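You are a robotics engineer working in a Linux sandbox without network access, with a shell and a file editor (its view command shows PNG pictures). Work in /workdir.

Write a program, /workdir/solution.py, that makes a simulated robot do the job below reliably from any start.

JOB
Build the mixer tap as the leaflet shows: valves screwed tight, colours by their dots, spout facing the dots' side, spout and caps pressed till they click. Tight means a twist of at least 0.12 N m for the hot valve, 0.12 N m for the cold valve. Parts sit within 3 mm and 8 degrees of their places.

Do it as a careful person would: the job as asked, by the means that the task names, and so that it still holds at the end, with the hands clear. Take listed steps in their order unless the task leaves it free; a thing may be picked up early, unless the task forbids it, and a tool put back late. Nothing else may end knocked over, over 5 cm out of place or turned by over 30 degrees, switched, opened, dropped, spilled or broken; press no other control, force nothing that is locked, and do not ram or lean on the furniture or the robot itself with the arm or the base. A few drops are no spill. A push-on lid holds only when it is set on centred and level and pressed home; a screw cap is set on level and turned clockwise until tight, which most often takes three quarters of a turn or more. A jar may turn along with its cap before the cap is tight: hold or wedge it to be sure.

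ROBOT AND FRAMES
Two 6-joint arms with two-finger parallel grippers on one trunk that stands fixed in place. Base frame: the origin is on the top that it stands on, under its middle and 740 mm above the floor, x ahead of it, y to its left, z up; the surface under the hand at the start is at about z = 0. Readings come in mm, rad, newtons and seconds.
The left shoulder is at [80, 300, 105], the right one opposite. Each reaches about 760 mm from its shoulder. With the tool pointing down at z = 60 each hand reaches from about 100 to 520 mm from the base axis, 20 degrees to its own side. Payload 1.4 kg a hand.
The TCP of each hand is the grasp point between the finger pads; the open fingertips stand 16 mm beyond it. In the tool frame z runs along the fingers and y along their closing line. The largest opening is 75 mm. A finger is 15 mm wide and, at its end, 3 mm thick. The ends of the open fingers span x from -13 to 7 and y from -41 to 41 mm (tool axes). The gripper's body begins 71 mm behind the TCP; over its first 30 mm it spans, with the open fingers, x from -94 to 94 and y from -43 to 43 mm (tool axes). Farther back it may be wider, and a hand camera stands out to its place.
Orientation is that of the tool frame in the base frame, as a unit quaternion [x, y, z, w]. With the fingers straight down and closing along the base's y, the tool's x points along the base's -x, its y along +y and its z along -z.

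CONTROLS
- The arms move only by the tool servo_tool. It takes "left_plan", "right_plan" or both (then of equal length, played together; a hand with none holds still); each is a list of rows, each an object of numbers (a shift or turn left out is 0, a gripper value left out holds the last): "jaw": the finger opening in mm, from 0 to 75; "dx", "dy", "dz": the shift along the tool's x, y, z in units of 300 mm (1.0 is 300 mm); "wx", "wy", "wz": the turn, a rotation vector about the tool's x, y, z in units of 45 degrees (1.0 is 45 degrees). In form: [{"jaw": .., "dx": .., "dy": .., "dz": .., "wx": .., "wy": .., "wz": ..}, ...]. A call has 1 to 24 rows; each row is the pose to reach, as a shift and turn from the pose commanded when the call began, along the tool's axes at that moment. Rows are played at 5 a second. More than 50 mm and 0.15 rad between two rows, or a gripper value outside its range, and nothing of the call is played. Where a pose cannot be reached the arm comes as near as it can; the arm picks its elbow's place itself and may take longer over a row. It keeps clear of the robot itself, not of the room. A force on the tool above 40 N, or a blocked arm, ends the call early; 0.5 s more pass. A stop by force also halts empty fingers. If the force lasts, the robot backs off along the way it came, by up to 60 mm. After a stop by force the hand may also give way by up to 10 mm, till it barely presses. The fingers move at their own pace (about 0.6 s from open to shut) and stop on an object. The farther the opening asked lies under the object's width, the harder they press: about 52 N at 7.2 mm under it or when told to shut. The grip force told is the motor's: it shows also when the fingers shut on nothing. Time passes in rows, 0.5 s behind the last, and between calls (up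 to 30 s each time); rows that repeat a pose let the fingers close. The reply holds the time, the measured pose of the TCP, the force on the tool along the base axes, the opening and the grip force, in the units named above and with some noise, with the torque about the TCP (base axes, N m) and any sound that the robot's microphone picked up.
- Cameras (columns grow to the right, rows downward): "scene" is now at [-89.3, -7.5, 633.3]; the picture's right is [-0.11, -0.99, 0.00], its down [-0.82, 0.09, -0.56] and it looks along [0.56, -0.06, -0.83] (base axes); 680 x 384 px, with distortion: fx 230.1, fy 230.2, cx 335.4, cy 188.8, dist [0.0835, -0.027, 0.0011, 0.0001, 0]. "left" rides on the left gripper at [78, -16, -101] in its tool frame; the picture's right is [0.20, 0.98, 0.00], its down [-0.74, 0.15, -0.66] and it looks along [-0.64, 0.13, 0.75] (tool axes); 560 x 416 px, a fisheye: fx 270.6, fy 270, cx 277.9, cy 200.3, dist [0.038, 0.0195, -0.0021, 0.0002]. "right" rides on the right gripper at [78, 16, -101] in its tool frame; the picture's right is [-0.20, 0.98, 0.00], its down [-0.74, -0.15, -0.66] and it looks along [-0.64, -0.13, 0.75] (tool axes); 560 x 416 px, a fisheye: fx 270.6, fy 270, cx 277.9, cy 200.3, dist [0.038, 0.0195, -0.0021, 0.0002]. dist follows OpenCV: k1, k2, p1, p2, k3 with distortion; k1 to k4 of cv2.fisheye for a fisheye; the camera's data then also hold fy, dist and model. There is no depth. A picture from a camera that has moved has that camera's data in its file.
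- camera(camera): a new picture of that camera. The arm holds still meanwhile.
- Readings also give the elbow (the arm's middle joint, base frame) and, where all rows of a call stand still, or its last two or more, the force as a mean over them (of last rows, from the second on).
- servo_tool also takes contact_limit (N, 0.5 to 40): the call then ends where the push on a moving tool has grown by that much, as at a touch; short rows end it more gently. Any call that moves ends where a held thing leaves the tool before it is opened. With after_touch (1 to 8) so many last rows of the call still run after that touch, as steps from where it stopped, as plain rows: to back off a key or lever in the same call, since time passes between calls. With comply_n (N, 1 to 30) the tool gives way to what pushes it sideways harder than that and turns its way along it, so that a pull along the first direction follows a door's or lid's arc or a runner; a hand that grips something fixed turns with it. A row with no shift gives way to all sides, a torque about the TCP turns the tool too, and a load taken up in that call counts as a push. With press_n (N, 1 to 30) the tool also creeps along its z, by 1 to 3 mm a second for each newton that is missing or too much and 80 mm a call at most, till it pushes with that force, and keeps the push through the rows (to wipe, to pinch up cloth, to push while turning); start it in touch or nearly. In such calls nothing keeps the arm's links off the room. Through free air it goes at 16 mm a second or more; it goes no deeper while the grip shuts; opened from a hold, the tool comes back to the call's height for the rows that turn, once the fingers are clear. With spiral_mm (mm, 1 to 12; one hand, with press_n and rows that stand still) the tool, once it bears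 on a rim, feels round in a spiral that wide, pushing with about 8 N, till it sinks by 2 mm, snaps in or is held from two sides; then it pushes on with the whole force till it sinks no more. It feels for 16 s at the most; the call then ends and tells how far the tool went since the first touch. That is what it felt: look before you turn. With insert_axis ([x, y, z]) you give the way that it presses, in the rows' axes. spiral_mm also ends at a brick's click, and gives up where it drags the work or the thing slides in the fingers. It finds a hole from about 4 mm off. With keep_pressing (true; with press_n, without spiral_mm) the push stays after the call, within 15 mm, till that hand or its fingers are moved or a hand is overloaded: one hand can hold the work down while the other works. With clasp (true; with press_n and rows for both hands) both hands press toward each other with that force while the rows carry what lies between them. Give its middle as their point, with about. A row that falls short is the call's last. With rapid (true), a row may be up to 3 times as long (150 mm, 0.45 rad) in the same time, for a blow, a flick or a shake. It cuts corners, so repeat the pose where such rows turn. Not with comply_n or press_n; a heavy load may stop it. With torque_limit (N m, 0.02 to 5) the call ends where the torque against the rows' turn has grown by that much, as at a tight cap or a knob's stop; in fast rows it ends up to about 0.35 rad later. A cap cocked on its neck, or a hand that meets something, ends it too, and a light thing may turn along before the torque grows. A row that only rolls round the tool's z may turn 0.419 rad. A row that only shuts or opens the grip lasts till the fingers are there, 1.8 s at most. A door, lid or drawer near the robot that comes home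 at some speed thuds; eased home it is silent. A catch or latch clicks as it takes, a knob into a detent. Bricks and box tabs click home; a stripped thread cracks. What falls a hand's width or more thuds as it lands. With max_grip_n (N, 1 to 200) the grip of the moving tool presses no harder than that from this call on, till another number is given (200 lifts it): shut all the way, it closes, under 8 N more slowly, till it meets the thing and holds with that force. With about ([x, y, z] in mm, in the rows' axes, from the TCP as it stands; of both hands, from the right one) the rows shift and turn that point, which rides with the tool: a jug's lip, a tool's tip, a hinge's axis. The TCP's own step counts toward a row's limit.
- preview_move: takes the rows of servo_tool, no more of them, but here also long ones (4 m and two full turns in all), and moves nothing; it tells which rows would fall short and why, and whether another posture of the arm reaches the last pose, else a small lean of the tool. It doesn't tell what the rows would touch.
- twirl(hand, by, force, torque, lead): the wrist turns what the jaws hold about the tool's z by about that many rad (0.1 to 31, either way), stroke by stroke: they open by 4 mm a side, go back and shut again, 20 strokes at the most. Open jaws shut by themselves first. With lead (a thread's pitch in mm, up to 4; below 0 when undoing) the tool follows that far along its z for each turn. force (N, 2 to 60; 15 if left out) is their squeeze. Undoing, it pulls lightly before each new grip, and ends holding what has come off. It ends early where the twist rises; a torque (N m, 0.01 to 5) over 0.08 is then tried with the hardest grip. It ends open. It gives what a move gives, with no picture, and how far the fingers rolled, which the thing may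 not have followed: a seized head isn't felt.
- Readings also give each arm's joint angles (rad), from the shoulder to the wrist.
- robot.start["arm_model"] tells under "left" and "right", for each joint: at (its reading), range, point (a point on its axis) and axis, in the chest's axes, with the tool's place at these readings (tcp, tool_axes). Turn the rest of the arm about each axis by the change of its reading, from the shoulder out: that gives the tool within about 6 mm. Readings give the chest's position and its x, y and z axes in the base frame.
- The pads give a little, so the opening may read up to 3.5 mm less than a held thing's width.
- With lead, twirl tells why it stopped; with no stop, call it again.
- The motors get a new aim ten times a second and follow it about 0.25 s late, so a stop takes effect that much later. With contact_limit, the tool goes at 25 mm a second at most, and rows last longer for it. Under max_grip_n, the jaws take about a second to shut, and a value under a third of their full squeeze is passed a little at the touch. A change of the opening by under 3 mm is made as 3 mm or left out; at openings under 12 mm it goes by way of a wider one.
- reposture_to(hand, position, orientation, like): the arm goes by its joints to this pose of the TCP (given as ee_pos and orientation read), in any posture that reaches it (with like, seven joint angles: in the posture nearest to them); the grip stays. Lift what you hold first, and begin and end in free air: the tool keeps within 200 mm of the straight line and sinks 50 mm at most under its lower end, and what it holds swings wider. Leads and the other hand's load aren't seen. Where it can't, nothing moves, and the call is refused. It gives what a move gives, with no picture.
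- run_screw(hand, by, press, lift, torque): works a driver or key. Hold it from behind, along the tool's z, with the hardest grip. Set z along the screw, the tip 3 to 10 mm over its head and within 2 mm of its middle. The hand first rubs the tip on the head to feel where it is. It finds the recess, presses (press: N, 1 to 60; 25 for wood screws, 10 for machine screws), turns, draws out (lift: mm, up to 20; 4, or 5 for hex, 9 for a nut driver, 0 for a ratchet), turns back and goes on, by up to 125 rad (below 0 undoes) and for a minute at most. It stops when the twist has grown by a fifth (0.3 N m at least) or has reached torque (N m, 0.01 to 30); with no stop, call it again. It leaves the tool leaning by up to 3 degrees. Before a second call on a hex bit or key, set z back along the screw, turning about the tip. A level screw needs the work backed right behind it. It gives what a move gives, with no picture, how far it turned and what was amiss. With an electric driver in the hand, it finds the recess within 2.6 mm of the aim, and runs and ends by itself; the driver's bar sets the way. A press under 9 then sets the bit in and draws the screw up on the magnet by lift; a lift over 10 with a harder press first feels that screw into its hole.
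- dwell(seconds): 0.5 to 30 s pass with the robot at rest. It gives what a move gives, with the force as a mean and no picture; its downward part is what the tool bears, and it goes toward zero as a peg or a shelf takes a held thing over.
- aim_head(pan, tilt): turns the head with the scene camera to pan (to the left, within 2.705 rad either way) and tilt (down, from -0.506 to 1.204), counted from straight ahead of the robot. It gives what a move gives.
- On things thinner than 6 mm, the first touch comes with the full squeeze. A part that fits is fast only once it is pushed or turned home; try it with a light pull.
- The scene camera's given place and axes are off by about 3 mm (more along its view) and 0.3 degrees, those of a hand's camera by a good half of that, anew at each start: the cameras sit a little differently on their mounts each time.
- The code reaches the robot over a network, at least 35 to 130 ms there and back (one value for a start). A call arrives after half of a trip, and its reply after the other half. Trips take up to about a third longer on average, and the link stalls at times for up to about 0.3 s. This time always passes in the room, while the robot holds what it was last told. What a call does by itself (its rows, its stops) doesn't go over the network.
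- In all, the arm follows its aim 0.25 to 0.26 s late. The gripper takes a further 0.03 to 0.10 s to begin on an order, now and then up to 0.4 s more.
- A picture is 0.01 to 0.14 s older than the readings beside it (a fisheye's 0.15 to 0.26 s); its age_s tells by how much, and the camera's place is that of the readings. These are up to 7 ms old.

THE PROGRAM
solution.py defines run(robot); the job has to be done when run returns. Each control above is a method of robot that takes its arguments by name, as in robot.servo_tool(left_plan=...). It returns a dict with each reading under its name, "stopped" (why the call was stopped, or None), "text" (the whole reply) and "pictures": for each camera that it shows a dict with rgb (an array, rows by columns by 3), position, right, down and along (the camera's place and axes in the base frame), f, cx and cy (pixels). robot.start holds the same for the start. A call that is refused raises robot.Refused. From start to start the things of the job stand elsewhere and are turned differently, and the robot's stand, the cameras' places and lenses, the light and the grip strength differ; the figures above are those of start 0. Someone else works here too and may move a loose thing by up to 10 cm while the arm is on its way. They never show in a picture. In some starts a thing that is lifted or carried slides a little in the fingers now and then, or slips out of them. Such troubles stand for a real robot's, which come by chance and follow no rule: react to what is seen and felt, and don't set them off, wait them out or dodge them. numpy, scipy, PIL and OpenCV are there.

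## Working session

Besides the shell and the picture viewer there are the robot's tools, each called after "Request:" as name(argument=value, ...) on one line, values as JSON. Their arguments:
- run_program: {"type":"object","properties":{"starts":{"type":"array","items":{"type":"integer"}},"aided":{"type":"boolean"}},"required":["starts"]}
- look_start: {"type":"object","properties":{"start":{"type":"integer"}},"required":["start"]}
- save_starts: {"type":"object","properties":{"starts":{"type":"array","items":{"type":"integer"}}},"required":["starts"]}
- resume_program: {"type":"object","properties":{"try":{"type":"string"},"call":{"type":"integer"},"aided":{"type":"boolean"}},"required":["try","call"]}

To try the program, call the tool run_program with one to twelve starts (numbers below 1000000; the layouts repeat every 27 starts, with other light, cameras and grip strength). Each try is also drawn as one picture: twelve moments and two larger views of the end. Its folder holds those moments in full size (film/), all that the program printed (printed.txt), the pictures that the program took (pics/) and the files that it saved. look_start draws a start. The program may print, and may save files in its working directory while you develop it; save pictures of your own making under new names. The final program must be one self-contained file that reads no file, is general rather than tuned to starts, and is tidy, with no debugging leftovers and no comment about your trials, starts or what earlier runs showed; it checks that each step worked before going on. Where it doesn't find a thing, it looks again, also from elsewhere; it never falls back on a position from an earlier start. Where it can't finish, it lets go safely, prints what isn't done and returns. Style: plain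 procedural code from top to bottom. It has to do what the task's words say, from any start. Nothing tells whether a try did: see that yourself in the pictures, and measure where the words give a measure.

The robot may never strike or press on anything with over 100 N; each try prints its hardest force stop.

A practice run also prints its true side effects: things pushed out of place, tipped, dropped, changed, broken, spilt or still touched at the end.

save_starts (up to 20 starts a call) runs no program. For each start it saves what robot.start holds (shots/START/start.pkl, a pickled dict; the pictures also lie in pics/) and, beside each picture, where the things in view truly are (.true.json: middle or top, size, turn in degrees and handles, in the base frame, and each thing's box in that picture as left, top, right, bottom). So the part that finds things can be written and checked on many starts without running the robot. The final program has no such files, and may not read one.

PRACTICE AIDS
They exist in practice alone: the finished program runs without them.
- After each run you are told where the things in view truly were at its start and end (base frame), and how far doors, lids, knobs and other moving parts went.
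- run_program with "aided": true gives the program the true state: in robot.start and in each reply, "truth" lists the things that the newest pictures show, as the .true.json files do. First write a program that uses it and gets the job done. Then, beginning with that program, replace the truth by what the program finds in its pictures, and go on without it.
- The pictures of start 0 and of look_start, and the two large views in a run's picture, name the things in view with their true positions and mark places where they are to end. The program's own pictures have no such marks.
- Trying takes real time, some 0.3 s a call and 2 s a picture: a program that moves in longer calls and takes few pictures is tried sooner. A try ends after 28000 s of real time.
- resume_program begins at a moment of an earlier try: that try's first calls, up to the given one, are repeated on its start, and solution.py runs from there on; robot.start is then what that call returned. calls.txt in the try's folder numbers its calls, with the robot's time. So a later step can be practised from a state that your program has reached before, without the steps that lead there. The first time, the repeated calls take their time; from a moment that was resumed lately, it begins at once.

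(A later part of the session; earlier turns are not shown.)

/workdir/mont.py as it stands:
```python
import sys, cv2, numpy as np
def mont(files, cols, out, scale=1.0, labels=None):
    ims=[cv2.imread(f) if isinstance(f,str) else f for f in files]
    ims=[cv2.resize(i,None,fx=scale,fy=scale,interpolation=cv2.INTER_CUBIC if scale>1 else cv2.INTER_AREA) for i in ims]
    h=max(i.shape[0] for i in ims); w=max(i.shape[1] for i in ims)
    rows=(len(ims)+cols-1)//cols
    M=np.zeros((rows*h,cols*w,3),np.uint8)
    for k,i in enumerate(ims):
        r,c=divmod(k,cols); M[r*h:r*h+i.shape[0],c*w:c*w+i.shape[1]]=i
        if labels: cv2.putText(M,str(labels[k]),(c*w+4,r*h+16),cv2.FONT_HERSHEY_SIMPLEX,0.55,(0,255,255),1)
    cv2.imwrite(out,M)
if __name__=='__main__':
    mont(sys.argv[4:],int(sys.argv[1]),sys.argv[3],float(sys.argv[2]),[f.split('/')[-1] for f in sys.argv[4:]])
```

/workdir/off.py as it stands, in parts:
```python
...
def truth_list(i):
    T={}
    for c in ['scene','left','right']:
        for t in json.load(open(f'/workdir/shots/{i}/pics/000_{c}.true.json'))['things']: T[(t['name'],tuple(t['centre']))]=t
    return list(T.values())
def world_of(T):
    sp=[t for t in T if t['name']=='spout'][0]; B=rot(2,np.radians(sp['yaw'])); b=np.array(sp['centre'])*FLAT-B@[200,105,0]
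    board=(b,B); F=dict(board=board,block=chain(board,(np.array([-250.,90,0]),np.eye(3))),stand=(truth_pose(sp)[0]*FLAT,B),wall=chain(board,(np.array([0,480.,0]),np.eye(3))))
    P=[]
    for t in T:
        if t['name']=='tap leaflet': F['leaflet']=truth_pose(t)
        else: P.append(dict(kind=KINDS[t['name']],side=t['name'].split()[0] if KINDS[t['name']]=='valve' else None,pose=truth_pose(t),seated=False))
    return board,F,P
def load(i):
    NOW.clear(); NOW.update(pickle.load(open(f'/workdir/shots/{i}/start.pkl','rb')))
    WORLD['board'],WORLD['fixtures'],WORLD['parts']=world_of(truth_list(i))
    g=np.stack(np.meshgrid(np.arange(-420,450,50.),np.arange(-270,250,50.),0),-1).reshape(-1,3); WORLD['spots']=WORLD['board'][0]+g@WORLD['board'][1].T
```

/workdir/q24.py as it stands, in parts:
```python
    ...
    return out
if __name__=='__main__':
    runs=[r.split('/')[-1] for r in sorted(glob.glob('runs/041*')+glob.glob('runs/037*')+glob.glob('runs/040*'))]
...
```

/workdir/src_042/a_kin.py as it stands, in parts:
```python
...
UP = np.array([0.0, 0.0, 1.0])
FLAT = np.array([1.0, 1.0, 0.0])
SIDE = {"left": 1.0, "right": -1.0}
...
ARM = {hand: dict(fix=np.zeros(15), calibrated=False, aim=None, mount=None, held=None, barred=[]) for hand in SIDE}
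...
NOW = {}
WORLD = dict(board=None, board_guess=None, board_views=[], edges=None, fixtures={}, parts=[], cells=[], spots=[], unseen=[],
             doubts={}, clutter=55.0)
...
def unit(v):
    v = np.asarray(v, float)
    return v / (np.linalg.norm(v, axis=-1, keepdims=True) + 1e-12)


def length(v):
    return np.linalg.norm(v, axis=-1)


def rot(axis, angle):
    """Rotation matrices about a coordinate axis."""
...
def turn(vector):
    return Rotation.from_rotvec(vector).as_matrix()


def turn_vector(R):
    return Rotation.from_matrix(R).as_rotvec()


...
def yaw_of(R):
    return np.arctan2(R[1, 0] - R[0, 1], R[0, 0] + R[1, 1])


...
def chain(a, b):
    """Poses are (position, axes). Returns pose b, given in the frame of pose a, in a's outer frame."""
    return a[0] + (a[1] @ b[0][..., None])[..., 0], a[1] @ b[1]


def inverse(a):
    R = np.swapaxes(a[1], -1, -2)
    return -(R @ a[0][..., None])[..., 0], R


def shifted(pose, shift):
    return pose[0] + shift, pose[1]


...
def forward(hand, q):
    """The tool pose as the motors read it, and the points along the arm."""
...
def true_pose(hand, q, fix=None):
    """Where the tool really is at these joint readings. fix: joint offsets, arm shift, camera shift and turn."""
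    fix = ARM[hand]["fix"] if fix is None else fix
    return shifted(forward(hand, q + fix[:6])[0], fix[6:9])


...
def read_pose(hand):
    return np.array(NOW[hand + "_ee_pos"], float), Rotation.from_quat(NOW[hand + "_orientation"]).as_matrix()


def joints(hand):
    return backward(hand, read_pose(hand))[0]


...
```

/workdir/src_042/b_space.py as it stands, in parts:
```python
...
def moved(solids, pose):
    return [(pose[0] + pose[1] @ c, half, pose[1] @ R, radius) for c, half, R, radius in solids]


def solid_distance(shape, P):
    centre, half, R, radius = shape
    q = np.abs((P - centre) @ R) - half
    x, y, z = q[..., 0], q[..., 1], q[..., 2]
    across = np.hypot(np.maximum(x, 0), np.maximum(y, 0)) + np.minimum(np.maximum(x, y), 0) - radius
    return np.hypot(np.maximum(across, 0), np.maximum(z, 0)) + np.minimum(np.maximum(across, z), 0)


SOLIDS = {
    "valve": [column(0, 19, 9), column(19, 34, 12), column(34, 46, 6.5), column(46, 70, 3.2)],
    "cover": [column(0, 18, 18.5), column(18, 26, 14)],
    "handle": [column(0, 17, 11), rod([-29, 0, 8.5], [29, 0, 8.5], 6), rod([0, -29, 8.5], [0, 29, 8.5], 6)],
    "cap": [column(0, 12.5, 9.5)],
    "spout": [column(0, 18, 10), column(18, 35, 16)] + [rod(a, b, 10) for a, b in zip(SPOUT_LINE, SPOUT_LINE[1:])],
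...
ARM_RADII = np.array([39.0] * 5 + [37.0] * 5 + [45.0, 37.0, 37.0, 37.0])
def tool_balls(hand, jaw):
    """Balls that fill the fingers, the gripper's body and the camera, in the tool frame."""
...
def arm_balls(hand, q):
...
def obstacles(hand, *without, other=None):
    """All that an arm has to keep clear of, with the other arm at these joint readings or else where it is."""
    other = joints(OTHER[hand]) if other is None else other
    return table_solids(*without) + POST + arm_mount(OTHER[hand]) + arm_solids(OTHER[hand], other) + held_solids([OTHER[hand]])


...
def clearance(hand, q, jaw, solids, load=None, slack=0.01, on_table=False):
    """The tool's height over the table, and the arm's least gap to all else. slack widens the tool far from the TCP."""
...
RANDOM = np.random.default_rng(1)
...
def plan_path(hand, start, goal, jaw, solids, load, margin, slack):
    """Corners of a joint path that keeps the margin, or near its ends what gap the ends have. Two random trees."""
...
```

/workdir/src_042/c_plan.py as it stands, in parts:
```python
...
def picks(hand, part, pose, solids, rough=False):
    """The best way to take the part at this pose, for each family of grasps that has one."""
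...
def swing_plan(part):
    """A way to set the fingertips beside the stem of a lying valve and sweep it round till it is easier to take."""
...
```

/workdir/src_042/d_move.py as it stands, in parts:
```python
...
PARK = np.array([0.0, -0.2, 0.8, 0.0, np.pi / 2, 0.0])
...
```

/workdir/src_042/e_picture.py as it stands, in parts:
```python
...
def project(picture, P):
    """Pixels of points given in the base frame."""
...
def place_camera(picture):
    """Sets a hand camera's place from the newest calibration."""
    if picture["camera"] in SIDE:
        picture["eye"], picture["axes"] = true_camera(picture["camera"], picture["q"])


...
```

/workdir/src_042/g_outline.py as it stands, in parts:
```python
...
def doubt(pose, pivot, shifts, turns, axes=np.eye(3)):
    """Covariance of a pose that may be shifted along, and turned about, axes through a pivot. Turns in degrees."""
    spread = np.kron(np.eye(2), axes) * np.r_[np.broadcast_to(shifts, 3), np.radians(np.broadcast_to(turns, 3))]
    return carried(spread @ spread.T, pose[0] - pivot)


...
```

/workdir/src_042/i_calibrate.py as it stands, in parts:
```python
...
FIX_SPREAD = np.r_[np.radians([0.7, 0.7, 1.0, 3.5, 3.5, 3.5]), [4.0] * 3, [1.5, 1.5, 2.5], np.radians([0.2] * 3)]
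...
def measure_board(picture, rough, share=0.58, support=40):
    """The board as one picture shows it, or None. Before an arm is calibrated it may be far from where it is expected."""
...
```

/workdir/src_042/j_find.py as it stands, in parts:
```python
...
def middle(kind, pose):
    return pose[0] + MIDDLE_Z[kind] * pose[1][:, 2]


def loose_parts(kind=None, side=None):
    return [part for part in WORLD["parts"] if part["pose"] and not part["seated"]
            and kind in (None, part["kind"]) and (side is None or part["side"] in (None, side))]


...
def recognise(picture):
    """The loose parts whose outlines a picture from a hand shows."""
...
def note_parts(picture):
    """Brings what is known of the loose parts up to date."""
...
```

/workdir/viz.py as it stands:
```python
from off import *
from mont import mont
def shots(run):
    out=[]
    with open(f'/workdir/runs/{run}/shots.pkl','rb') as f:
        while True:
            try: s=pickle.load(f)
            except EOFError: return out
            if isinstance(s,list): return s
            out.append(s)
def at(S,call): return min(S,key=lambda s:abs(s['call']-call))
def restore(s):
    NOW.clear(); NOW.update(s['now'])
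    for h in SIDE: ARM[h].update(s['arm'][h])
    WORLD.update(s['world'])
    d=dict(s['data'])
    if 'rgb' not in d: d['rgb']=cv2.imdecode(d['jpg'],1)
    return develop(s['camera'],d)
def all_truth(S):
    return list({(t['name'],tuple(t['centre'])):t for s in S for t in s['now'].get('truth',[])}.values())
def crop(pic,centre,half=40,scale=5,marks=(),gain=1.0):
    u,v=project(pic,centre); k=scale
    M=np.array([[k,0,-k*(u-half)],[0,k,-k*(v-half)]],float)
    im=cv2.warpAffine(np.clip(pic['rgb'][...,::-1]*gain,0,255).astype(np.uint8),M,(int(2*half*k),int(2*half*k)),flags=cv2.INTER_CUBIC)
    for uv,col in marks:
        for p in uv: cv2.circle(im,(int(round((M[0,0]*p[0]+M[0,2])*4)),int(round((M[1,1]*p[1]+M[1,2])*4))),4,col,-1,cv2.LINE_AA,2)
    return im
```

```bash
cd /workdir; grep -E "^ *(126|127|128|129|130)\b" runs/043_start8/calls.txt | cut -c1-400; python3 - <<'EOF'
from viz import *
S=shots('043_start8')
ims=[]
for c in (124,127,398,130):
    s=at(S,c); pic=restore(s); print(s['call'],s['camera'],pic['q'].round(2),true_pose(s['camera'],pic['q'])[0],{k:(v[0].round(),round(np.degrees(yaw_of(v[1])))) for k,v in WORLD['fixtures'].items()} if c==127 else '')
    ims.append(cv2.imdecode(s['data']['jpg'],1)[...,::-1])
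cv2.imwrite('v/a.png',np.vstack([np.hstack(ims[:2]),np.hstack(ims[2:])]))
print([(s['call'],t['centre']) for s in S for t in s['now'].get('truth',[]) if t['name']=='valve cover' and t['centre'][0]>700][:3])
for s in S:
    p=[p for p in s['world']['parts'] if p['kind']=='cover' and p['pose'] and p['pose'][0][0]>700]
    if p: print(s['call'],p[0]['pose'][0].round(),round(p[0]['range']),end='; ')
EOF
```

```text
126 378.3 s servo_tool
127 378.4 s camera
128 383.2 s servo_tool
129 387.9 s servo_tool
130 388.1 s camera
124 right [-0.13  0.69  1.02  0.96  1.15  1.97] [ 611.41 -267.4   169.57] 
127 right [-0.11  1.15  0.45  0.64  1.16 -1.07] [ 739.38 -351.72  115.6 ] {'board': (array([ 385., -240.,    0.]), -45), 'leaflet': (array([590.,  -5.,   0.]), -45), 'wall': (array([713., 108.,   0.]), -44), 'wall 2': (array([-136.,  265.,    0.]), 46), 'wall 3': (array([ 887., -723.,    0.]), -134), 'stand': (array([ 632., -274.,   -0.]), -43), 'block': (array([270.,   1.,  -0.]), 135)}
398 right [ 0.36  0.61  1.59 -0.03  2.65  0.53] [ 594.73 -240.17  106.42] 
130 right [0.84 0.19 1.95 0.76 2.2  1.12] [332.43 -76.59  55.08] 
[(6, [745.0, -275.0, 13.0]), (8, [745.0, -275.0, 13.0]), (10, [745.0, -275.0, 13.0])]
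127 [ 750. -272.   -0.] 999; 130 [ 766. -263.    0.] 234; 140 [ 766. -263.    0.] 234; 144 [ 766. -263.    0.] 234; 145 [ 766. -263.    0.] 234; 157 [ 766. -263.    0.] 234; 160 [ 766. -263.    0.] 234; 175 [ 766. -263.    0.] 234; 180 [ 766. -263.    0.] 234; 220 [ 766. -263.    0.] 234; 222 [ 766. -263.    0.] 234; 231 [ 766. -263.    0.] 234; 234 [ 766. -263.    0.] 234; 235 [ 766. -263.    0.] 234; 238 [ 766. -263.    0.] 234; 240 [ 766. -263.    0.] 234; 251 [ 766. -263.    0.] 234; 252 [ 766. -263.    0.] 234; 255 [ 766. -263.    0.] 234; 256 [ 766. -263.    0.] 234; 268 [ 766. -263.    0.] 234; 269 [ 766. -263.    0.] 234; 272 [ 766. -263.    0.] 234; 273 [ 766. -263.    0.] 234; 287 [ 766. -263.    0.] 234; 288 [ 766. -263.    0.] 234; 294 [ 766. -263.    0.] 234; 349 [ 766. -263.    0.] 234; 352 [ 766. -263.    0.] 234; 362 [ 766. -263.    0.] 234; 366 [ 766. -263.    0.] 234; 367 [ 766. -263.    0.] 234; 393 [ 766. -263.    0.] 234; 396 [ 766. -263.    0.] 234; 398 [ 766. -263.    0.] 234; 410 [ 766. -263.    0.] 234; 413 [ 766. -263.    0.] 234; 414 [ 766. -263.    0.] 234; 416 [ 766. -263.    0.] 234; 418 [ 766. -263.    0.] 234; 429 [ 766. -263.    0.] 234; 430 [ 766. -263.    0.] 234; 433 [ 766. -263.    0.] 234; 434 [ 766. -263.    0.] 234; 437 [ 766. -263.    0.] 234; 440 [ 766. -263.    0.] 234; 443 [ 766. -263.    0.] 234; 444 [ 766. -263.    0.] 234; 447 [ 766. -263.    0.] 234; 460 [ 766. -263.    0.] 234; 461 [ 766. -263.    0.] 234; 
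```

View /workdir/v/a.png

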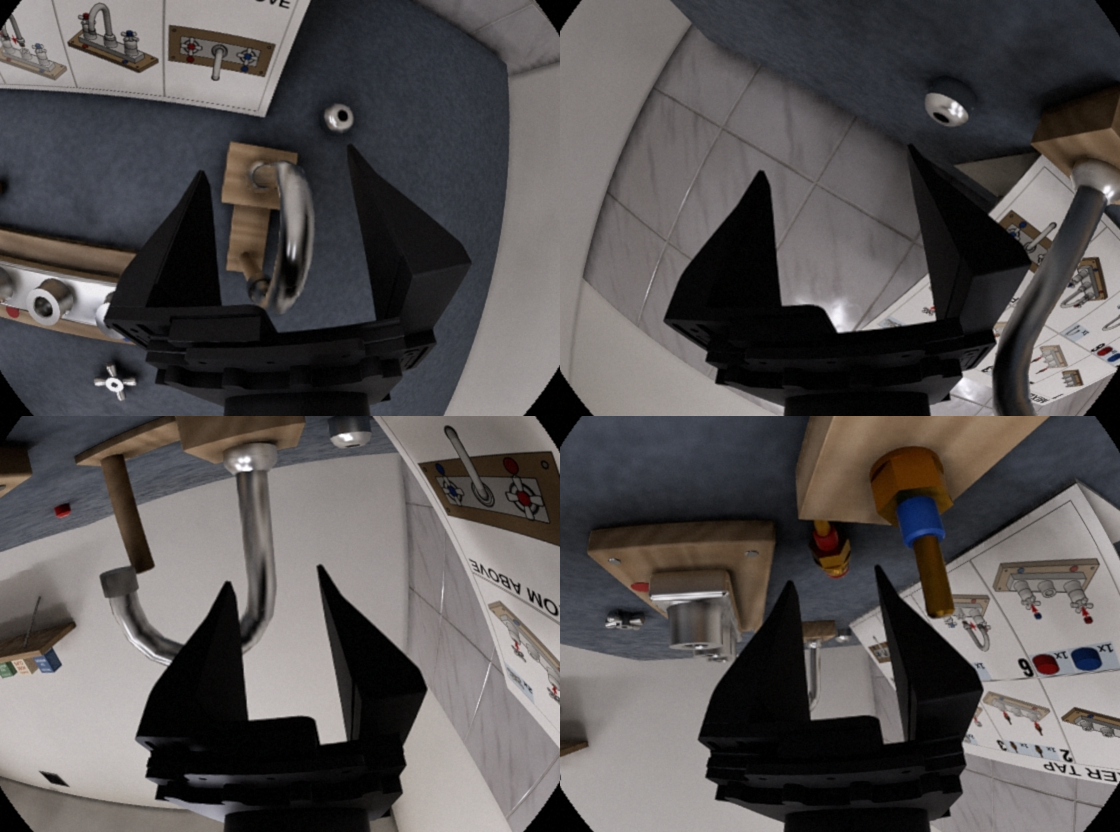

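```bash
cd /workdir; cat src/a_kin.py | sed -n 1,167p | grep -v "^$" | sed -n 45,150p; python3 - <<'EOF'
from viz import *
S=shots('043_start8')
for c in (120,124,127,130):
    s=at(S,c); pic=restore(s); h='right'
    sp=[p for p in WORLD['parts'] if p['kind']=='spout'][0]
    print(c,NOW['right_ft_force'],NOW['right_moment'],clearance(h,pic['q'],75,obstacles(h),slack=0.02),[(t['centre'],t['yaw'],t['tilt']) for t in NOW['truth'] if t['name']=='spout'])
    if c==127:
        (p,R),A=arm_balls(h,pic['q']); print(A.round()); 
        print([round(float((solid_distance(sh,A)-ARM_RADII).min())) for sh in moved(SOLIDS['spout'],sp['pose'])])
        print(np.degrees(ARM[h]['fix'][:6]),ARM[h]['fix'][6:12])
        pp=project(pic,np.array([[745,-275,26.],[632,-274,26+7.],[632,-274,107]])); print(pp)
EOF
```

```text
    """Fingers down, then leaned toward the heading yaw by pitch; they close across that heading."""
    return rot(2, yaw) @ rot(1, -np.asarray(pitch)) @ np.diag([-1.0, 1.0, -1.0])
def chain(a, b):
    """Poses are (position, axes). Returns pose b, given in the frame of pose a, in a's outer frame."""
    return a[0] + (a[1] @ b[0][..., None])[..., 0], a[1] @ b[1]
def inverse(a):
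    R = np.swapaxes(a[1], -1, -2)
    return -(R @ a[0][..., None])[..., 0], R
def shifted(pose, shift):
    return pose[0] + shift, pose[1]
# ------------------------------------------------------------------ arm kinematics
UPPER, FORE, FORE_BEND, WRIST, HAND, CRANK = 264.0, 252.24, 0.2402, 73.9, 166.4, 43.8
JOINT_LOW = np.array([-2.583, -1.536, 0.035, -1.536, 0.035, -2.059])
JOINT_HIGH = np.array([3.019, 2.059, 3.054, 1.536, 3.107, 2.059])
HOME = np.array([0.0, 0.43, 1.27, np.pi - 1.7, np.pi / 2, 0.0])
def arm_foot(hand):
    return np.array([60.0, 300.0 * SIDE[hand], 0.0])
def forward(hand, q):
    """The tool pose as the motors read it, and the points along the arm."""
    s = SIDE[hand]
    swing = rot(2, -s * q[..., 0])
    shoulder = arm_foot(hand) + 105 * UP + 20 * swing[..., 0]
    elbow = shoulder + UPPER * (swing @ rot(1, q[..., 1]))[..., 2]
    wrist = elbow + FORE * (swing @ rot(1, q[..., 1] + q[..., 2] - FORE_BEND))[..., 2]
    link = swing @ rot(1, q[..., 1] + q[..., 2] + q[..., 3])
    knuckle = wrist + WRIST * link[..., 2]
    R = link @ rot(0, -s * (q[..., 4] - np.pi / 2)) @ rot(2, -s * q[..., 5])
    return (knuckle + HAND * R[..., 2] + CRANK * R[..., 0], R), (shoulder, elbow, wrist, knuckle, link)
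def backward(hand, pose):
    """Joint angles for a pose, and how far the elbow is from being stretched out."""
    s = SIDE[hand]
    p, R = pose
    c = p - HAND * R[..., 2] - CRANK * R[..., 0] - arm_foot(hand) - 105 * UP
    swing = np.arctan2(c[..., 1], c[..., 0])
    M = rot(2, -swing) @ R
    pitch = np.arctan2(M[..., 0, 2], M[..., 2, 2]) % (2 * np.pi)
    out = np.hypot(c[..., 0], c[..., 1]) - 20 - WRIST * np.sin(pitch)
    high = c[..., 2] - WRIST * np.cos(pitch)
    cosine = (out ** 2 + high ** 2 - UPPER ** 2 - FORE ** 2) / (2 * UPPER * FORE)
    bend = np.arccos(np.clip(cosine, -1, 1))
    lift = np.arctan2(out, high) - np.arctan2(FORE * np.sin(bend), UPPER + FORE * np.cos(bend))
    q = [-s * swing, lift, bend + FORE_BEND, pitch - lift - bend - FORE_BEND,
         np.pi / 2 + s * np.arcsin(np.clip(M[..., 1, 2], -1, 1)), -s * np.arctan2(M[..., 1, 0], M[..., 1, 1])]
    return np.stack(q, -1), np.where(cosine > 1, 1 - cosine, bend / 2) - 0.04
def true_pose(hand, q, fix=None):
    """Where the tool really is at these joint readings. fix: joint offsets, arm shift, camera shift and turn."""
    fix = ARM[hand]["fix"] if fix is None else fix
    return shifted(forward(hand, q + fix[:6])[0], fix[6:9])
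def joints_for(hand, pose):
    """Joint readings that put the real tool at a pose, and the room left to the nearest limit."""
    fix = ARM[hand]["fix"]
    real, slack = backward(hand, shifted(pose, -fix[6:9]))
    q = real - fix[:6]
    return q, np.minimum(joint_room(hand, q), slack)
def joint_room(hand, q):
    real = q + ARM[hand]["fix"][:6]
    room = np.minimum(np.minimum(q, real) - JOINT_LOW, JOINT_HIGH - np.maximum(q, real)).min(-1) - 0.01
    return np.minimum(room, (q[..., 2] - FORE_BEND) / 2 - 0.04)
def true_camera(hand, q, fix=None):
    fix = ARM[hand]["fix"] if fix is None else fix
    return chain(chain(true_pose(hand, q, fix), ARM[hand]["mount"]), (fix[9:12], turn(fix[12:15])))
def read_pose(hand):
    return np.array(NOW[hand + "_ee_pos"], float), Rotation.from_quat(NOW[hand + "_orientation"]).as_matrix()
def joints(hand):
    return backward(hand, read_pose(hand))[0]
def tool_pose(hand):
    return true_pose(hand, joints(hand))
def opening(hand):
    return NOW[hand + "_grip_width"]
120 [0.5, 1.0, 1.2] [0.03, 0.02, -0.01] [[106.64  22.91]] [([599.0, -306.0, 88.0], -45.0, 0)]
124 [-3.8, -0.1, -0.1] [-0.05, 0.01, 0.0] [[129.09  19.47]] [([599.0, -306.0, 88.0], -45.0, 0)]
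127 [3.7, -0.9, 1.7] [0.01, 0.01, -0.03] [[78.64 18.12]] [([599.0, -306.0, 88.0], -45.0, 0)]
[[ 128. -309.  127.]
 [ 174. -315.  148.]
 [ 221. -321.  170.]
 [ 267. -327.  191.]
 [ 314. -333.  213.]
 [ 314. -333.  257.]
 [ 362. -339.  259.]
 [ 409. -345.  261.]
 [ 456. -352.  263.]
 [ 504. -358.  265.]
 [ 551. -364.  267.]
 [ 578. -368.  247.]
 [ 640. -376.  270.]
 [ 651. -377.  289.]]
[205, 187, 128, 109, 89, 66, 57, 58, 73, 100]
[-0.7  -0.27 -0.31 -3.74 -2.39 -3.69] [-15.78  -0.35  -0.88   1.96   0.71   1.31]
[[399.1  115.72]
 [554.97 185.49]
 [495.64 304.91]]
130 [0.0, 1.3, -0.3] [0.0, -0.01, 0.02] [[38.95 17.51]] [([585.0, -300.0, 84.0], -59.0, 7)]
```

```bash
cd /workdir; cat off.py; cat > q30.py <<'EOF'
from viz import *
KINDS={'valve cover':'cover','cross handle':'handle','index cap':'cap'}
for run in sys.argv[1:]:
    S=shots(run); out=[]
    for s in S:
        if s['camera']=='scene': continue
        h=s['camera']; pic=restore(s)
        if 'calibrate' in s['tag']:
            last=[x for x in S if 'calibrate' not in x['tag'] and x['camera']!='scene'][0]
            for k in SIDE: ARM[k]['fix']=last['arm'][k]['fix']
            WORLD['board']=last['world']['board']; WORLD['fixtures']=dict(WORLD['fixtures'],board=WORLD['board']); place_camera(pic)
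        cam=(pic['eye'],pic['axes']); rec=dict(call=s['call'],hand=h,q=pic['q'],tag=s['tag'],mount=ARM[h]['mount'],F=NOW[h+'_ft_force'],held=bool(ARM[h]['held']),fix=ARM[h]['fix'],board=WORLD['board'],marks=[])
        fit=measure_board(pic,False,0.5,70)
        if fit:
            noise=doubt(fit['pose'],true_pose(h,pic['q'])[0],0.6,0.2); cov=noise+np.linalg.inv(fit['info']+np.diag([1e-3]*3+[30]*3))
            rec['view']=(*chain(inverse(cam),fit['pose']),np.linalg.cholesky(np.linalg.inv(cov)).T)
        if not ARM[h]['held']:
            for p in recognise(pic):
                c=middle(p['kind'],p['pose']); T=[np.array(t['centre']) for t in NOW.get('truth',[]) if KINDS.get(t['name'])==p['kind'] and t['centre'][2]<20]
                T=[t for t in T if length(t-c)<35]
                if T: rec['marks'].append((chain(inverse(cam),(c,np.eye(3)))[0],T[0]))
        out.append(rec)
    pickle.dump(out,open('cal_%s.pkl'%run,'wb')); print(run,len(out),sum('view' in r for r in out),sum(len(r['marks']) for r in out),flush=True)
EOF
export OMP_NUM_THREADS=1; (python3 q30.py 043_start0 043_start1 043_start4 & python3 q30.py 043_start6 043_start8 043_start16; wait)
```

```text
import glob,json,pickle,time,sys
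import numpy as np
for f in sorted(glob.glob('/workdir/src/[a-y]_*.py')): exec(compile(open(f).read(),f,'exec'))
np.set_printoptions(precision=2,suppress=True,linewidth=170)
KINDS={'valve cover':'cover','cross handle':'handle','hot valve':'valve','cold valve':'valve','index cap':'cap','spout':'spout'}
def truth_pose(t):
    R=rot(2,np.radians(t['yaw']))@rot(1,np.radians(t['tilt'])); c=np.array(t['centre'],float); k=KINDS.get(t['name'])
    if k=='spout': return c-R@[0,-44.5,80.5],R
    if k is None: return c*FLAT,R
    return c-R[:,2]*{'valve':35,'cover':13,'handle':8.5,'cap':6.25}[k],R
def truth_list(i):
    T={}
    for c in ['scene','left','right']:
        for t in json.load(open(f'/workdir/shots/{i}/pics/000_{c}.true.json'))['things']: T[(t['name'],tuple(t['centre']))]=t
    return list(T.values())
def world_of(T):
    sp=[t for t in T if t['name']=='spout'][0]; B=rot(2,np.radians(sp['yaw'])); b=np.array(sp['centre'])*FLAT-B@[200,105,0]
    board=(b,B); F=dict(board=board,block=chain(board,(np.array([-250.,90,0]),np.eye(3))),stand=(truth_pose(sp)[0]*FLAT,B),wall=chain(board,(np.array([0,480.,0]),np.eye(3))))
    P=[]
    for t in T:
        if t['name']=='tap leaflet': F['leaflet']=truth_pose(t)
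        else: P.append(dict(kind=KINDS[t['name']],side=t['name'].split()[0] if KINDS[t['name']]=='valve' else None,pose=truth_pose(t),seated=False))
    return board,F,P
def load(i):
    NOW.clear(); NOW.update(pickle.load(open(f'/workdir/shots/{i}/start.pkl','rb')))
    WORLD['board'],WORLD['fixtures'],WORLD['parts']=world_of(truth_list(i))
    g=np.stack(np.meshgrid(np.arange(-420,450,50.),np.arange(-270,250,50.),0),-1).reshape(-1,3); WORLD['spots']=WORLD['board'][0]+g@WORLD['board'][1].T
043_start0 117 86 63
043_start6 136 95 84
043_start8 93 72 84
043_start1 144 99 65
043_start4 37 34 70
043_start16 135 104 79
```

```bash
cd /workdir; cat > q31.py <<'EOF'
from off import *
RUNS=sys.argv[1:] or ['043_start%d'%i for i in (0,1,4,6,8,16)]
def levers(hand,q):
    """gravity moments about the six joints, of a unit load at several places"""
    (p,R),(sh,el,wr,kn,link)=forward(hand,q); s=SIDE[hand]
    swing=rot(2,-s*q[...,0]); out=swing[...,0]
    com=p-110*R[...,2]-25*R[...,0]
    d=lambda a,b:((a-b)*out).sum(-1)
    t2=(1.0*d(com,sh)+0.8*d(wr,sh)+1.0*d(el,sh))/1000
    t3=(1.0*d(com,el)+0.8*d(wr,el))/500
    t4=d(com,wr)/150
    ax5=-s*link[...,0]; t5=(np.cross(com-kn,-UP)*ax5).sum(-1)/80
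    ax6=-s*R[...,2]; t6=(np.cross(R[...,0],-UP)*ax6).sum(-1)
    return np.stack([t2,t3,t4,t5,t6],-1)
D={}
for r in RUNS:
    R=pickle.load(open('cal_%s.pkl'%r,'rb')); i=int(r.split('start')[1])%27
    try: tb=world_of(truth_list(i))[0]
    except Exception: tb=None
    D[r]=(R,tb)
def cam(h,q,fix,mount,G):
    L=levers(h,q); dq=np.zeros(q.shape); dq[...,1:]=L*G[:5]+np.tanh(L*8)*G[5:10]
    return chain(chain(shifted(forward(h,q+fix[:6]+dq)[0],fix[6:9]),mount),(fix[9:12],turn(fix[12:15])))
def fit(run,use,Gspread,G0,spread=FIX_SPREAD):
    R,tb=D[run]; res={}
    guess=tb
    for h in SIDE:
        V=[r for r in R if r['hand']==h and 'view' in r and use(r)]; mount=[r for r in R if r['hand']==h][0]['mount']
        q=np.array([r['q'] for r in V]); p,Rm,W=(np.array([r['view'][k] for r in V]) for k in range(3))
        def unpack(x):
            fix=x[:15]*spread; G=G0+x[15:25]*Gspread
            return fix,G,(guess[0]+np.r_[x[25:27]*0.01,0],rot(2,0.002*x[27])@guess[1])
        def mis(x):
            fix,G,b=unpack(x); seen=chain(cam(h,q,fix,mount,G),(p,Rm))
            e=(W@np.c_[seen[0]-b[0],turn_vector(seen[1]@b[1].T)][...,None])[...,0]; size=(e**2).sum(1,keepdims=True)/12+1e-9
            return np.r_[x,(e*np.sqrt(np.log1p(size)/size)).ravel()]
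        sol=least_squares(mis,np.zeros(28),max_nfev=40); fix,G,b=unpack(sol.x)
        A=[r for r in R if r['hand']==h]; eb=[];em=[]
        for r in A:
            c=cam(h,r['q'],fix,mount,G)
            if 'view' in r and 'calibrate' not in r['tag'] and abs(r['F'][2])<6:
                seen=chain(c,r['view'][:2]); tp=true_pose(h,r['q'],r['fix'])[0]; eb.append(length(chain(chain(seen,inverse(b)),(tp,np.eye(3)))[0]-tp))
            for v,t in r['marks']:
                w=chain(inverse(c),(t,np.eye(3)))[0]
                if length(w)<330: em.append(np.degrees(np.arccos(np.clip(unit(v)@unit(w),-1,1))))
        res[h]=dict(fix=fix,G=G,eb=np.array(eb),em=np.array(em),cost=sol.cost/len(V))
    return res
def report(name,use,Gs,G0,spread,show=False):
    eb=[];em=[];Gs_=[];cost=[]
    for run in RUNS:
        for h,r in fit(run,use,Gs,G0,spread).items():
            eb+=list(r['eb']); em+=list(r['em']); Gs_.append(r['G']); cost.append(r['cost'])
            if show: print(run,h[0],np.degrees(r['G']),np.degrees(r['fix'][:6]),r['fix'][6:9].round(1),'%.1f'%r['cost'])
    print(name,'cost %.2f'%np.mean(cost),'tcp err 50/90/99',np.percentile(eb,[50,90,99]),'bearing',np.percentile(em,[50,90,99]),flush=True); return np.array(Gs_)
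if __name__=='__main__':
    cal=lambda r:'calibrate' in r['tag']; every=lambda r:abs(r['F'][2])<6
    sp=FIX_SPREAD.copy(); sp[6:9]=15
    z=np.zeros(10)
    report('now',cal,z,z,sp); report('now, all views',every,z,z,sp)
    G=report('gravity, all views',every,np.radians(np.ones(10)*1.5),z,sp,True)
    print(np.degrees(G.mean(0)),np.degrees(G.std(0)))
EOF
OMP_NUM_THREADS=1 python3 q31.py
```

```text
now cost 2.96 tcp err 50/90/99 [1.7  2.95 4.49] bearing [0.56 1.11 2.32]
now, all views cost 2.97 tcp err 50/90/99 [1.16 2.42 3.53] bearing [0.54 0.96 1.93]
043_start0 l [-0.38 -0.29  0.48 -0.99 -0.18  0.56  0.26  0.05  0.15  0.04] [-0.34 -0.39  0.11 -0.27 -0.5   0.24] [ 0.4 -1.5 -2.8] 3.0
043_start0 r [ 0.37  0.77  0.39  0.45 -0.16 -0.09 -0.03  0.87  0.11 -0.09] [-1.08 -0.02 -0.02 -1.47 -2.26  0.61] [-1.9 -2.5 -1.4] 3.1
043_start1 l [-0.47  0.39 -0.02  0.16 -0.57  0.8   0.05  0.18 -0.14  0.2 ] [-0.52 -0.88  0.02  0.62 -2.45  0.3 ] [ 5.4  3.3 -3.5] 4.2
043_start1 r [ 0.08  0.65  0.28  0.04  0.01  0.77 -0.73  0.13  0.03  0.02] [-0.37 -0.35 -0.33 -1.7  -0.29 -1.21] [-8.8 -2.1 -1.1] 1.5
043_start4 l [ 0.33  0.12  0.07 -0.23 -0.19 -0.3   0.02  0.25  0.32  0.07] [-0.6   0.13  0.01 -0.2  -1.92  0.94] [-0.9  0.5 -2. ] 2.2
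043_start4 r [ 0.28  0.18  0.17 -0.56  0.05  0.05  0.06  0.13  0.31 -0.05] [-0.33 -0.13  0.03  1.64 -0.69 -0.47] [ 6.6 -2.3 -2.3] 2.8
043_start6 l [ 0.27 -1.14  0.38 -0.98 -0.2  -0.08  0.95  0.1   0.28  0.02] [-0.2  -0.45  0.42  0.99 -0.46  1.76] [ 6.4 -0.3 -4.2] 2.9
043_start6 r [-0.15  0.5  -0.21  0.48  0.12  0.18  0.02  0.25  0.11  0.11] [-0.37  0.04  0.01 -4.74  0.79 -2.93] [-19.9   5.3   0.4] 2.5
043_start8 l [ 0.46 -0.54  0.89 -0.    0.48 -0.5   0.68 -0.54  0.18 -0.22] [ 0.13 -0.1   0.3  -2.95  1.66 -5.12] [-13.9  -3.9  -0.7] 1.7
043_start8 r [ 0.4  -0.07  0.08 -0.29  0.06  0.13 -0.17  0.11  0.09 -0.03] [-0.8  -0.77 -0.07 -3.6  -2.4  -3.7 ] [-15.9   2.2  -2.6] 1.9
043_start16 l [-0.1   0.41  0.23 -0.69 -0.12  0.26 -0.21  0.04  0.15  0.01] [-0.18  0.   -0.09 -2.13  0.83 -3.58] [-10.5  -1.7  -0.1] 3.1
043_start16 r [ 0.11  0.61 -0.08 -0.26 -1.27 -0.18 -0.56  0.21  0.14  0.59] [ 0.25  0.03 -0.25  0.89  0.77 -0.2 ] [ 2.3  2.6 -5.2] 1.9
gravity, all views cost 2.56 tcp err 50/90/99 [0.99 2.31 3.35] bearing [0.57 1.01 1.9 ]
[ 0.1   0.13  0.22 -0.24 -0.16  0.13  0.03  0.15  0.14  0.06] [0.3  0.54 0.28 0.47 0.41 0.39 0.44 0.3  0.12 0.19]
```

```bash
cd /workdir; cat > q32.py <<'EOF'
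from q31 import *
for run in RUNS:
    R,tb=D[run]
    for r in R:
        h=r['hand']; c=cam(h,r['q'],r['fix'],r['mount'],np.zeros(10))
        for v,t in r['marks']:
            t2=chain(chain(r['board'],inverse(tb)),(t,np.eye(3)))[0]
            w=chain(inverse(c),(t2,np.eye(3)))[0]; e=np.degrees(np.arccos(np.clip(unit(v)@unit(w),-1,1)))
            if e>1.9 and length(w)<330: print(run,r['call'],h[0],r['q'],'%.1f'%e,round(length(w)),(chain(c,(v,np.eye(3)))[0]-t2).round(),r['tag'][-20:],r['F'])
    print(run,'board off',(R[-1]['board'][0]-tb[0]).round(1),'%.2f'%np.degrees(yaw_of(R[-1]['board'][1]@tb[1].T)))
EOF
OMP_NUM_THREADS=1 python3 q32.py; python3 - <<'EOF'
from viz import *
S=shots('043_start8'); s=at(S,127); print({k:v for k,v in s['data'].items() if k not in('jpg',)}); print(s['now']['right_joint angles'],s['now']['right_ee_pos'],s['now']['right_orientation'], s['now']['text'][:300])
EOF
```

```text
043_start0 545 l [ 1.33  0.54  1.37  0.97  1.34 -0.75] 2.9 181 [ -3. -13.   0.] mount/pick_up [-1.5, 3.4, -0.5]
043_start0 board off [0.2 2.2 0. ] 0.13
043_start1 117 l [-0.37  0.21  1.82  1.23  1.87  0.64] 2.4 187 [-8.  3. -1.] ount/inspect/look_at [-1.9, -1.3, 0.7]
043_start1 board off [1.4 1.5 0. ] -0.31
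043_start4 board off [1.8 3.2 0. ] 0.01
043_start6 461 l [1.38 0.45 1.5  0.95 1.83 0.79] 2.3 176 [ 8. -6.  0.] mount/pick_up [0.7, -3.3, 0.3]
043_start6 board off [1.2 0.1 0. ] -0.01
043_start8 127 r [-0.11  1.15  0.45  0.64  1.16 -1.07] 3.4 216 [19. 11.  0.] arts/inspect/look_at [3.7, -0.9, 1.7]
043_start8 board off [ 1.4 -1.4  0. ] 0.23
043_start16 board off [ 3.4 -1.2  0. ] 0.02
{'position': array([ 647.8, -432.7,   99.3]), 'right': array([-0.6 ,  0.66, -0.44]), 'down': array([-0.31,  0.31,  0.9 ]), 'along': array([0.73, 0.68, 0.02]), 'f': 270.6, 'cx': 277.9, 'cy': 200.3, 'fy': 270.0, 'dist': array([ 0.04,  0.02, -0.  ,  0.  ]), 'model': 'fisheye', 'age_s': 0.232}
[-0.113, 1.155, 0.0, 0.449, 0.641, 1.164, -1.075] [743.4, -347.4, 96.6] [-0.485, 0.742, -0.087, 0.454] taken
```

```bash
cd /workdir; cat > q33.py <<'EOF'
from viz import *
E=[]
for run in sys.argv[1:]:
    for s in shots(run):
        h=s['camera']
        if h=='scene' or not s['tag'].endswith(('look_at','pick_up','calibrate')) or s['arm'][h]['held'] or s['arm'][h]['aim'] is None: continue
        NOW.update(s['now']); m=read_pose(h); a=s['arm'][h]['aim']
        E.append(np.r_[m[0]-a[0],np.degrees(turn_vector(m[1]@a[1].T))])
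E=np.array(E); print(len(E),E.mean(0),E.std(0),np.percentile(length(E[:,:3]),[50,90,99,100]),np.percentile(length(E[:,3:]),[50,90,99,100]))
EOF
python3 q33.py 043_start{0,1,4,6,8,16}
```

```text
250 [ 0.09 -0.05  0.08  0.02  0.01  0.  ] [2.46 1.61 2.24 0.48 0.85 0.35] [ 1.71  3.54 12.53 37.46] [ 0.49  0.78  2.82 12.65]
```

```bash
cd /workdir; sed -i 's/^        E.append(\(.*\))$/        E.append(\1)\n        if length(E[-1][:3])>6: print(run,s["call"],h,s["tag"][-25:],E[-1],joints(h),backward(h,a)[0],NOW[h+"_ft_force"],NOW[h+"_joint angles"])/' q33.py; python3 q33.py 043_start{0,1,4,6,8,16} 041_start{4,5,6,8,16,19}
```

```text
043_start4 91 right mount/pick_up [ 5.18 -7.44  4.42  0.02 -0.43 -0.32] [ 0.46  0.64  1.24  1.21  1.58 -1.23] [ 0.48  0.64  1.26  1.2   1.58 -1.22] [0.7, -0.3, 1.5] [0.464, 0.641, 0.0, 1.243, 1.208, 1.58, -1.229]
043_start6 261 left mount/inspect/look_at [-5.71 -1.8  -5.97 -0.67  1.76 -0.09] [ 0.24  1.05  0.49  1.33  1.44 -1.87] [ 0.24  1.04  0.48  1.32  1.46 -1.87] [5.3, -0.5, 0.9] [0.239, 1.051, 0.0, 0.482, 1.337, 1.442, -1.868]
043_start6 274 left mount/inspect/look_at [ 4.49  3.73 -9.09 -0.68 -0.85  0.66] [-0.04  0.92  0.83  1.01  1.39  1.62] [-0.03  0.93  0.78  1.08  1.4   1.62] [-5.8, -0.1, -0.3] [-0.042, 0.927, 0.0, 0.822, 1.016, 1.388, 1.623]
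043_start6 297 left mount/inspect/look_at [12.89  3.09 -5.07 -0.11 -3.55  1.31] [-0.05  0.95  0.78  1.09  1.24  1.61] [-0.05  0.97  0.69  1.22  1.24  1.59] [-9.4, -0.7, -1.6] [-0.051, 0.946, 0.0, 0.785, 1.091, 1.241, 1.611]
043_start6 308 left mount/inspect/look_at [ 1.93  5.58 -6.37  0.87 -0.06  0.85] [-0.07  0.92  0.85  1.17  1.22  1.71] [-0.06  0.92  0.83  1.19  1.2   1.71] [4.6, 1.4, -0.1] [-0.068, 0.918, 0.0, 0.846, 1.171, 1.216, 1.712]
043_start6 319 left mount/inspect/look_at [11.19  3.99 -7.85 -0.34 -3.19  0.8 ] [-0.1   0.9   0.83  1.21  1.27  1.63] [-0.09  0.92  0.75  1.33  1.28  1.62] [0.7, 0.1, -1.7] [-0.099, 0.894, 0.0, 0.838, 1.206, 1.271, 1.627]
043_start6 334 left mount/inspect/look_at [-29.76  13.23 -18.51   6.07  11.06  -0.98] [-0.04  1.05  0.49  1.49  1.54  1.39] [-0.04  0.9   0.75  1.19  1.43  1.43] [-1.2, 0.2, -2.3] [-0.038, 1.044, 0.0, 0.501, 1.487, 1.538, 1.395]
043_start8 92 right survey_parts/look_at [ 1.74  3.58 -5.85  0.36 -0.75 -0.65] [-0.72 -0.41  2.16  1.45  1.67 -0.43] [-0.73 -0.4   2.14  1.47  1.69 -0.45] [1.2, -0.3, 1.0] [-0.717, -0.405, 0.0, 2.164, 1.447, 1.676, -0.431]
043_start16 597 right mount/inspect/look_at [  0.73  -0.64 -10.21  -0.43   2.27   0.15] [0.2  1.31 0.24 0.73 1.2  1.87] [0.2  1.17 0.52 0.56 1.2  1.87] [-2.2, -0.5, 1.4] [0.202, 1.281, 0.0, 0.305, 0.702, 1.199, 1.871]
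041_start4 703 right mount/pick_up [11.36  2.51 -4.1   1.16 -3.43 -1.13] [ 0.12 -0.17  2.37  1.21  0.87  1.05] [ 0.13 -0.16  2.36  1.29  0.89  1.04] [5.0, -2.4, 2.6] [0.12, -0.166, 0.0, 2.363, 1.213, 0.873, 1.051]
041_start4 711 right mount/pick_up [15.04 -3.15 -0.8  -0.87 -3.44 -1.08] [ 0.01 -0.41  2.5   1.18  0.85  1.26] [ 0.03 -0.41  2.51  1.23  0.84  1.25] [8.6, -2.5, 1.7] [0.012, -0.41, 0.0, 2.498, 1.183, 0.853, 1.258]
041_start4 717 right mount/pick_up [-24.79  -3.7    3.06  -0.97   5.14   2.44] [ 0.48 -0.6   2.36  1.27  0.8  -1.32] [ 0.45 -0.6   2.37  1.15  0.82 -1.31] [2.1, -0.2, 1.8] [0.482, -0.595, 0.0, 2.358, 1.265, 0.796, -1.321]
041_start4 940 left square_up/look_at [ 4.15 -4.45  3.28 -0.14 -0.37 -0.27] [ 0.39  0.9   0.52  1.45  0.93 -0.55] [ 0.39  0.84  0.64  1.39  0.93 -0.55] [-2.9, 1.2, -0.8] [0.394, 0.902, 0.0, 0.518, 1.447, 0.929, -0.546]
041_start4 1027 left square_up/look_at [ 2.97 -3.98  4.05 -0.62  0.08 -0.11] [ 1.15  0.    1.71  0.98  1.65 -1.5 ] [ 1.16 -0.01  1.74  0.97  1.66 -1.49] [0.8, 0.9, 1.5] [1.154, 0.0, 0.0, 1.712, 0.976, 1.655, -1.496]
041_start5 587 left mount/inspect/look_at [ -5.55   0.22 -17.71   0.16   3.15   0.53] [-0.03  1.18  0.46  0.78  1.65 -1.8 ] [-0.03  1.14  0.51  0.72  1.64 -1.8 ] [7.6, 0.4, 0.5] [-0.031, 1.183, 0.0, 0.456, 0.785, 1.651, -1.798]
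041_start6 247 left mount/inspect/look_at [-10.51   2.86  -5.07   1.74   3.07  -0.08] [0.08 0.72 1.13 0.99 1.55 1.9 ] [0.07 0.71 1.14 0.92 1.52 1.91] [-3.2, -0.3, -0.5] [0.077, 0.721, 0.0, 1.127, 0.986, 1.548, 1.904]
041_start6 260 left mount/inspect/look_at [ 6.72 -2.39 -5.11 -1.46 -2.05  0.61] [-0.08  0.9   0.87  1.14  1.17  1.64] [-0.08  0.92  0.79  1.23  1.19  1.62] [-0.4, -0.8, 0.2] [-0.077, 0.897, 0.0, 0.867, 1.136, 1.166, 1.639]
556 [ 0.09 -0.06  0.19  0.01 -0.   -0.  ] [2.36 1.45 1.99 0.42 0.71 0.35] [ 1.8   3.55 13.17 37.46] [ 0.5   0.76  3.41 12.65]
```

```bash
cd /workdir; ls runs/043_start8 runs/043_start8/film; cat > q34.py <<'EOF'
from viz import *
S=shots('043_start8'); s=at(S,127); g=at(S,130); restore(g); goal=joints('right'); pic=restore(s); h='right'; start=joints(h)
print(NOW['left_joint angles'])
sp=[p for p in WORLD['parts'] if p['kind']=='spout'][0]
for k in range(4):
    path=plan_path(h,start,goal,75,obstacles(h),None,20,0.02); print(len(path))
    Q=np.vstack([np.linspace(a,b,12) for a,b in zip(path,path[1:])])
    print(clearance(h,Q,75,moved(SOLIDS['spout'],sp['pose']))[:,1].round())
    (p,R),A=arm_balls(h,Q); B=tool_balls(h,75); T=p[:,None]+B[:,:3]@R.transpose(0,2,1)
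    d=np.min([solid_distance(sh,T) for sh in moved(SOLIDS['spout'],sp['pose'])],0)-B[:,3]; i,j=np.unravel_index(d.argmin(),d.shape); print(i,B[j],d.min(),p[i])
EOF
python3 q34.py
```

```text
runs/043_start8:
calls.txt
film
film.png
log.txt
pics
printed.txt
shots.pkl
solution.py
state_cover_cold.pkl
state_cover_hot.pkl
state_spout_loose.pkl
state_valve_cold.pkl
state_valve_hot.pkl

runs/043_start8/film:
00_0s.png
01_26s.png
02_62s.png
03_107s.png
04_177s.png
05_229s.png
06_335s.png
07_416s.png
08_573s.png
09_787s.png
10_876s.png
11_1004s.png
[0.009, -0.178, 0.0, 0.763, 0.024, 1.573, -0.005]
4
[ 19.  22.  23.  24.  22.  26.  34.  43.  44.  48.  55.  65.  65.  70.  51.  43.  69. 103. 115. 116. 117. 117. 118. 118. 118. 118. 118. 118. 118. 118. 118. 118. 118.
 118. 118. 118.]
0 [-59.67  51.5  -52.    14.  ] 20.005639591881895 [ 739.38 -351.72  115.6 ]
6
[ 19.  21.  21.  22.  23.  25.  26.  27.  29.  30.  32.  33.  33.  35.  37.  36.  37.  35.  34.  31.  30.  30.  31.  33.  33.  32.  31.  30.  29.  27.  25.  24.  23.
  23.  22.  21.  21.  37.  30.  49.  81. 114. 116. 117. 118. 118. 119. 119. 119. 119. 119. 119. 119. 119. 118. 118. 118. 118. 118. 118.]
0 [-59.67  51.5  -52.    14.  ] 20.005639591881895 [ 739.38 -351.72  115.6 ]
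5
[ 19.  19.  23.  24.  26.  28.  32.  39.  48.  59.  57.  57.  57.  54.  51.  48.  45.  42.  39.  37.  35.  33.  32.  31.  31.  28.  67. 105. 109. 111. 113. 114. 115.
 116. 117. 118. 118. 118. 118. 118. 118. 118. 118. 118. 118. 118. 118. 118.]
0 [-59.67  51.5  -52.    14.  ] 20.005639591881895 [ 739.38 -351.72  115.6 ]
5
[ 19.  23.  27.  33.  39.  48.  58.  69.  81.  95. 108. 110. 110. 107.  90.  72.  55.  40.  29.  22.  22.  30.  39.  51.  51.  49.  61.  83. 107. 117. 117. 117. 118.
 118. 118. 118. 118. 118. 118. 118. 118. 118. 118. 118. 118. 118. 118. 118.]
0 [-59.67  51.5  -52.    14.  ] 20.005639591881895 [ 739.38 -351.72  115.6 ]
```

```bash
cd /workdir; cat > q35.py <<'EOF'
from viz import *
S=shots('043_start4'); ims=[]
for c in (219,234):
    s=at(S,c); pic=restore(s); ims.append(cv2.imdecode(s['data']['jpg'],1)[...,::-1])
cv2.imwrite('v/a.png',np.hstack(ims))
note_parts(pic); print({k:(v[0].round(),round(np.degrees(yaw_of(v[1])))) for k,v in WORLD['fixtures'].items()})
part=loose_parts('valve','cold')[0]; print(part['pose'][0],middle('valve',part['pose']),part['pose'][1][:,2], len(ARM['right']['barred']))
for h in SIDE: NOW[h+'_ee_pos'],R=forward(h,PARK)[0]; NOW[h+'_orientation']=Rotation.from_matrix(R).as_quat()
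base=part['pose']
for k in range(6):
    t=time.time(); part['pose']=shifted(base,RANDOM.normal(0,3,3)*FLAT*(k>0))
    print(part['pose'][0],[[(round(p['score'],1),p['width']) for p in picks(h,part,part['pose'],obstacles(h,part,other=PARK),True)[:4]] for h in SIDE], (lambda p:p and (p['hand'],p['score'],p['gain']))(swing_plan(part)),round(time.time()-t))
EOF
python3 q35.py
```

```text
{'board': (array([362.,   1.,   0.]), -180), 'leaflet': (array([ 420., -338.,    0.]), -174), 'wall': (array([ 368., -468.,    0.]), -179), 'wall 2': (array([1080.,   16.,    0.]), -89), 'wall 3': (array([-360.,  -10.,    0.]), 91), 'stand': (array([ 160., -149.,    0.]), -180), 'block': (array([609., -89.,  -0.]), 0)}
[ 585.73 -142.54   14.95] [ 619.26 -133.7    10.16] [ 0.96  0.25 -0.14] 0
[ 585.73 -142.54   14.95] [[], []] None 4
[ 591.98 -139.3    14.95] [[], []] None 3
[ 587.11 -137.75   14.95] [[], []] None 4
[ 585.85 -142.68   14.95] [[], []] None 4
[ 579.89 -139.38   14.95] [[], [(np.float64(-1.9), np.float64(34.0))]] None 1
[ 587.05 -147.4    14.95] [[], [(np.float64(-1.3), np.float64(18.0)), (np.float64(-1.4), np.float64(18.0)), (np.float64(-1.5), np.float64(18.0)), (np.float64(-1.9), np.float64(24.0))]] None 1
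```

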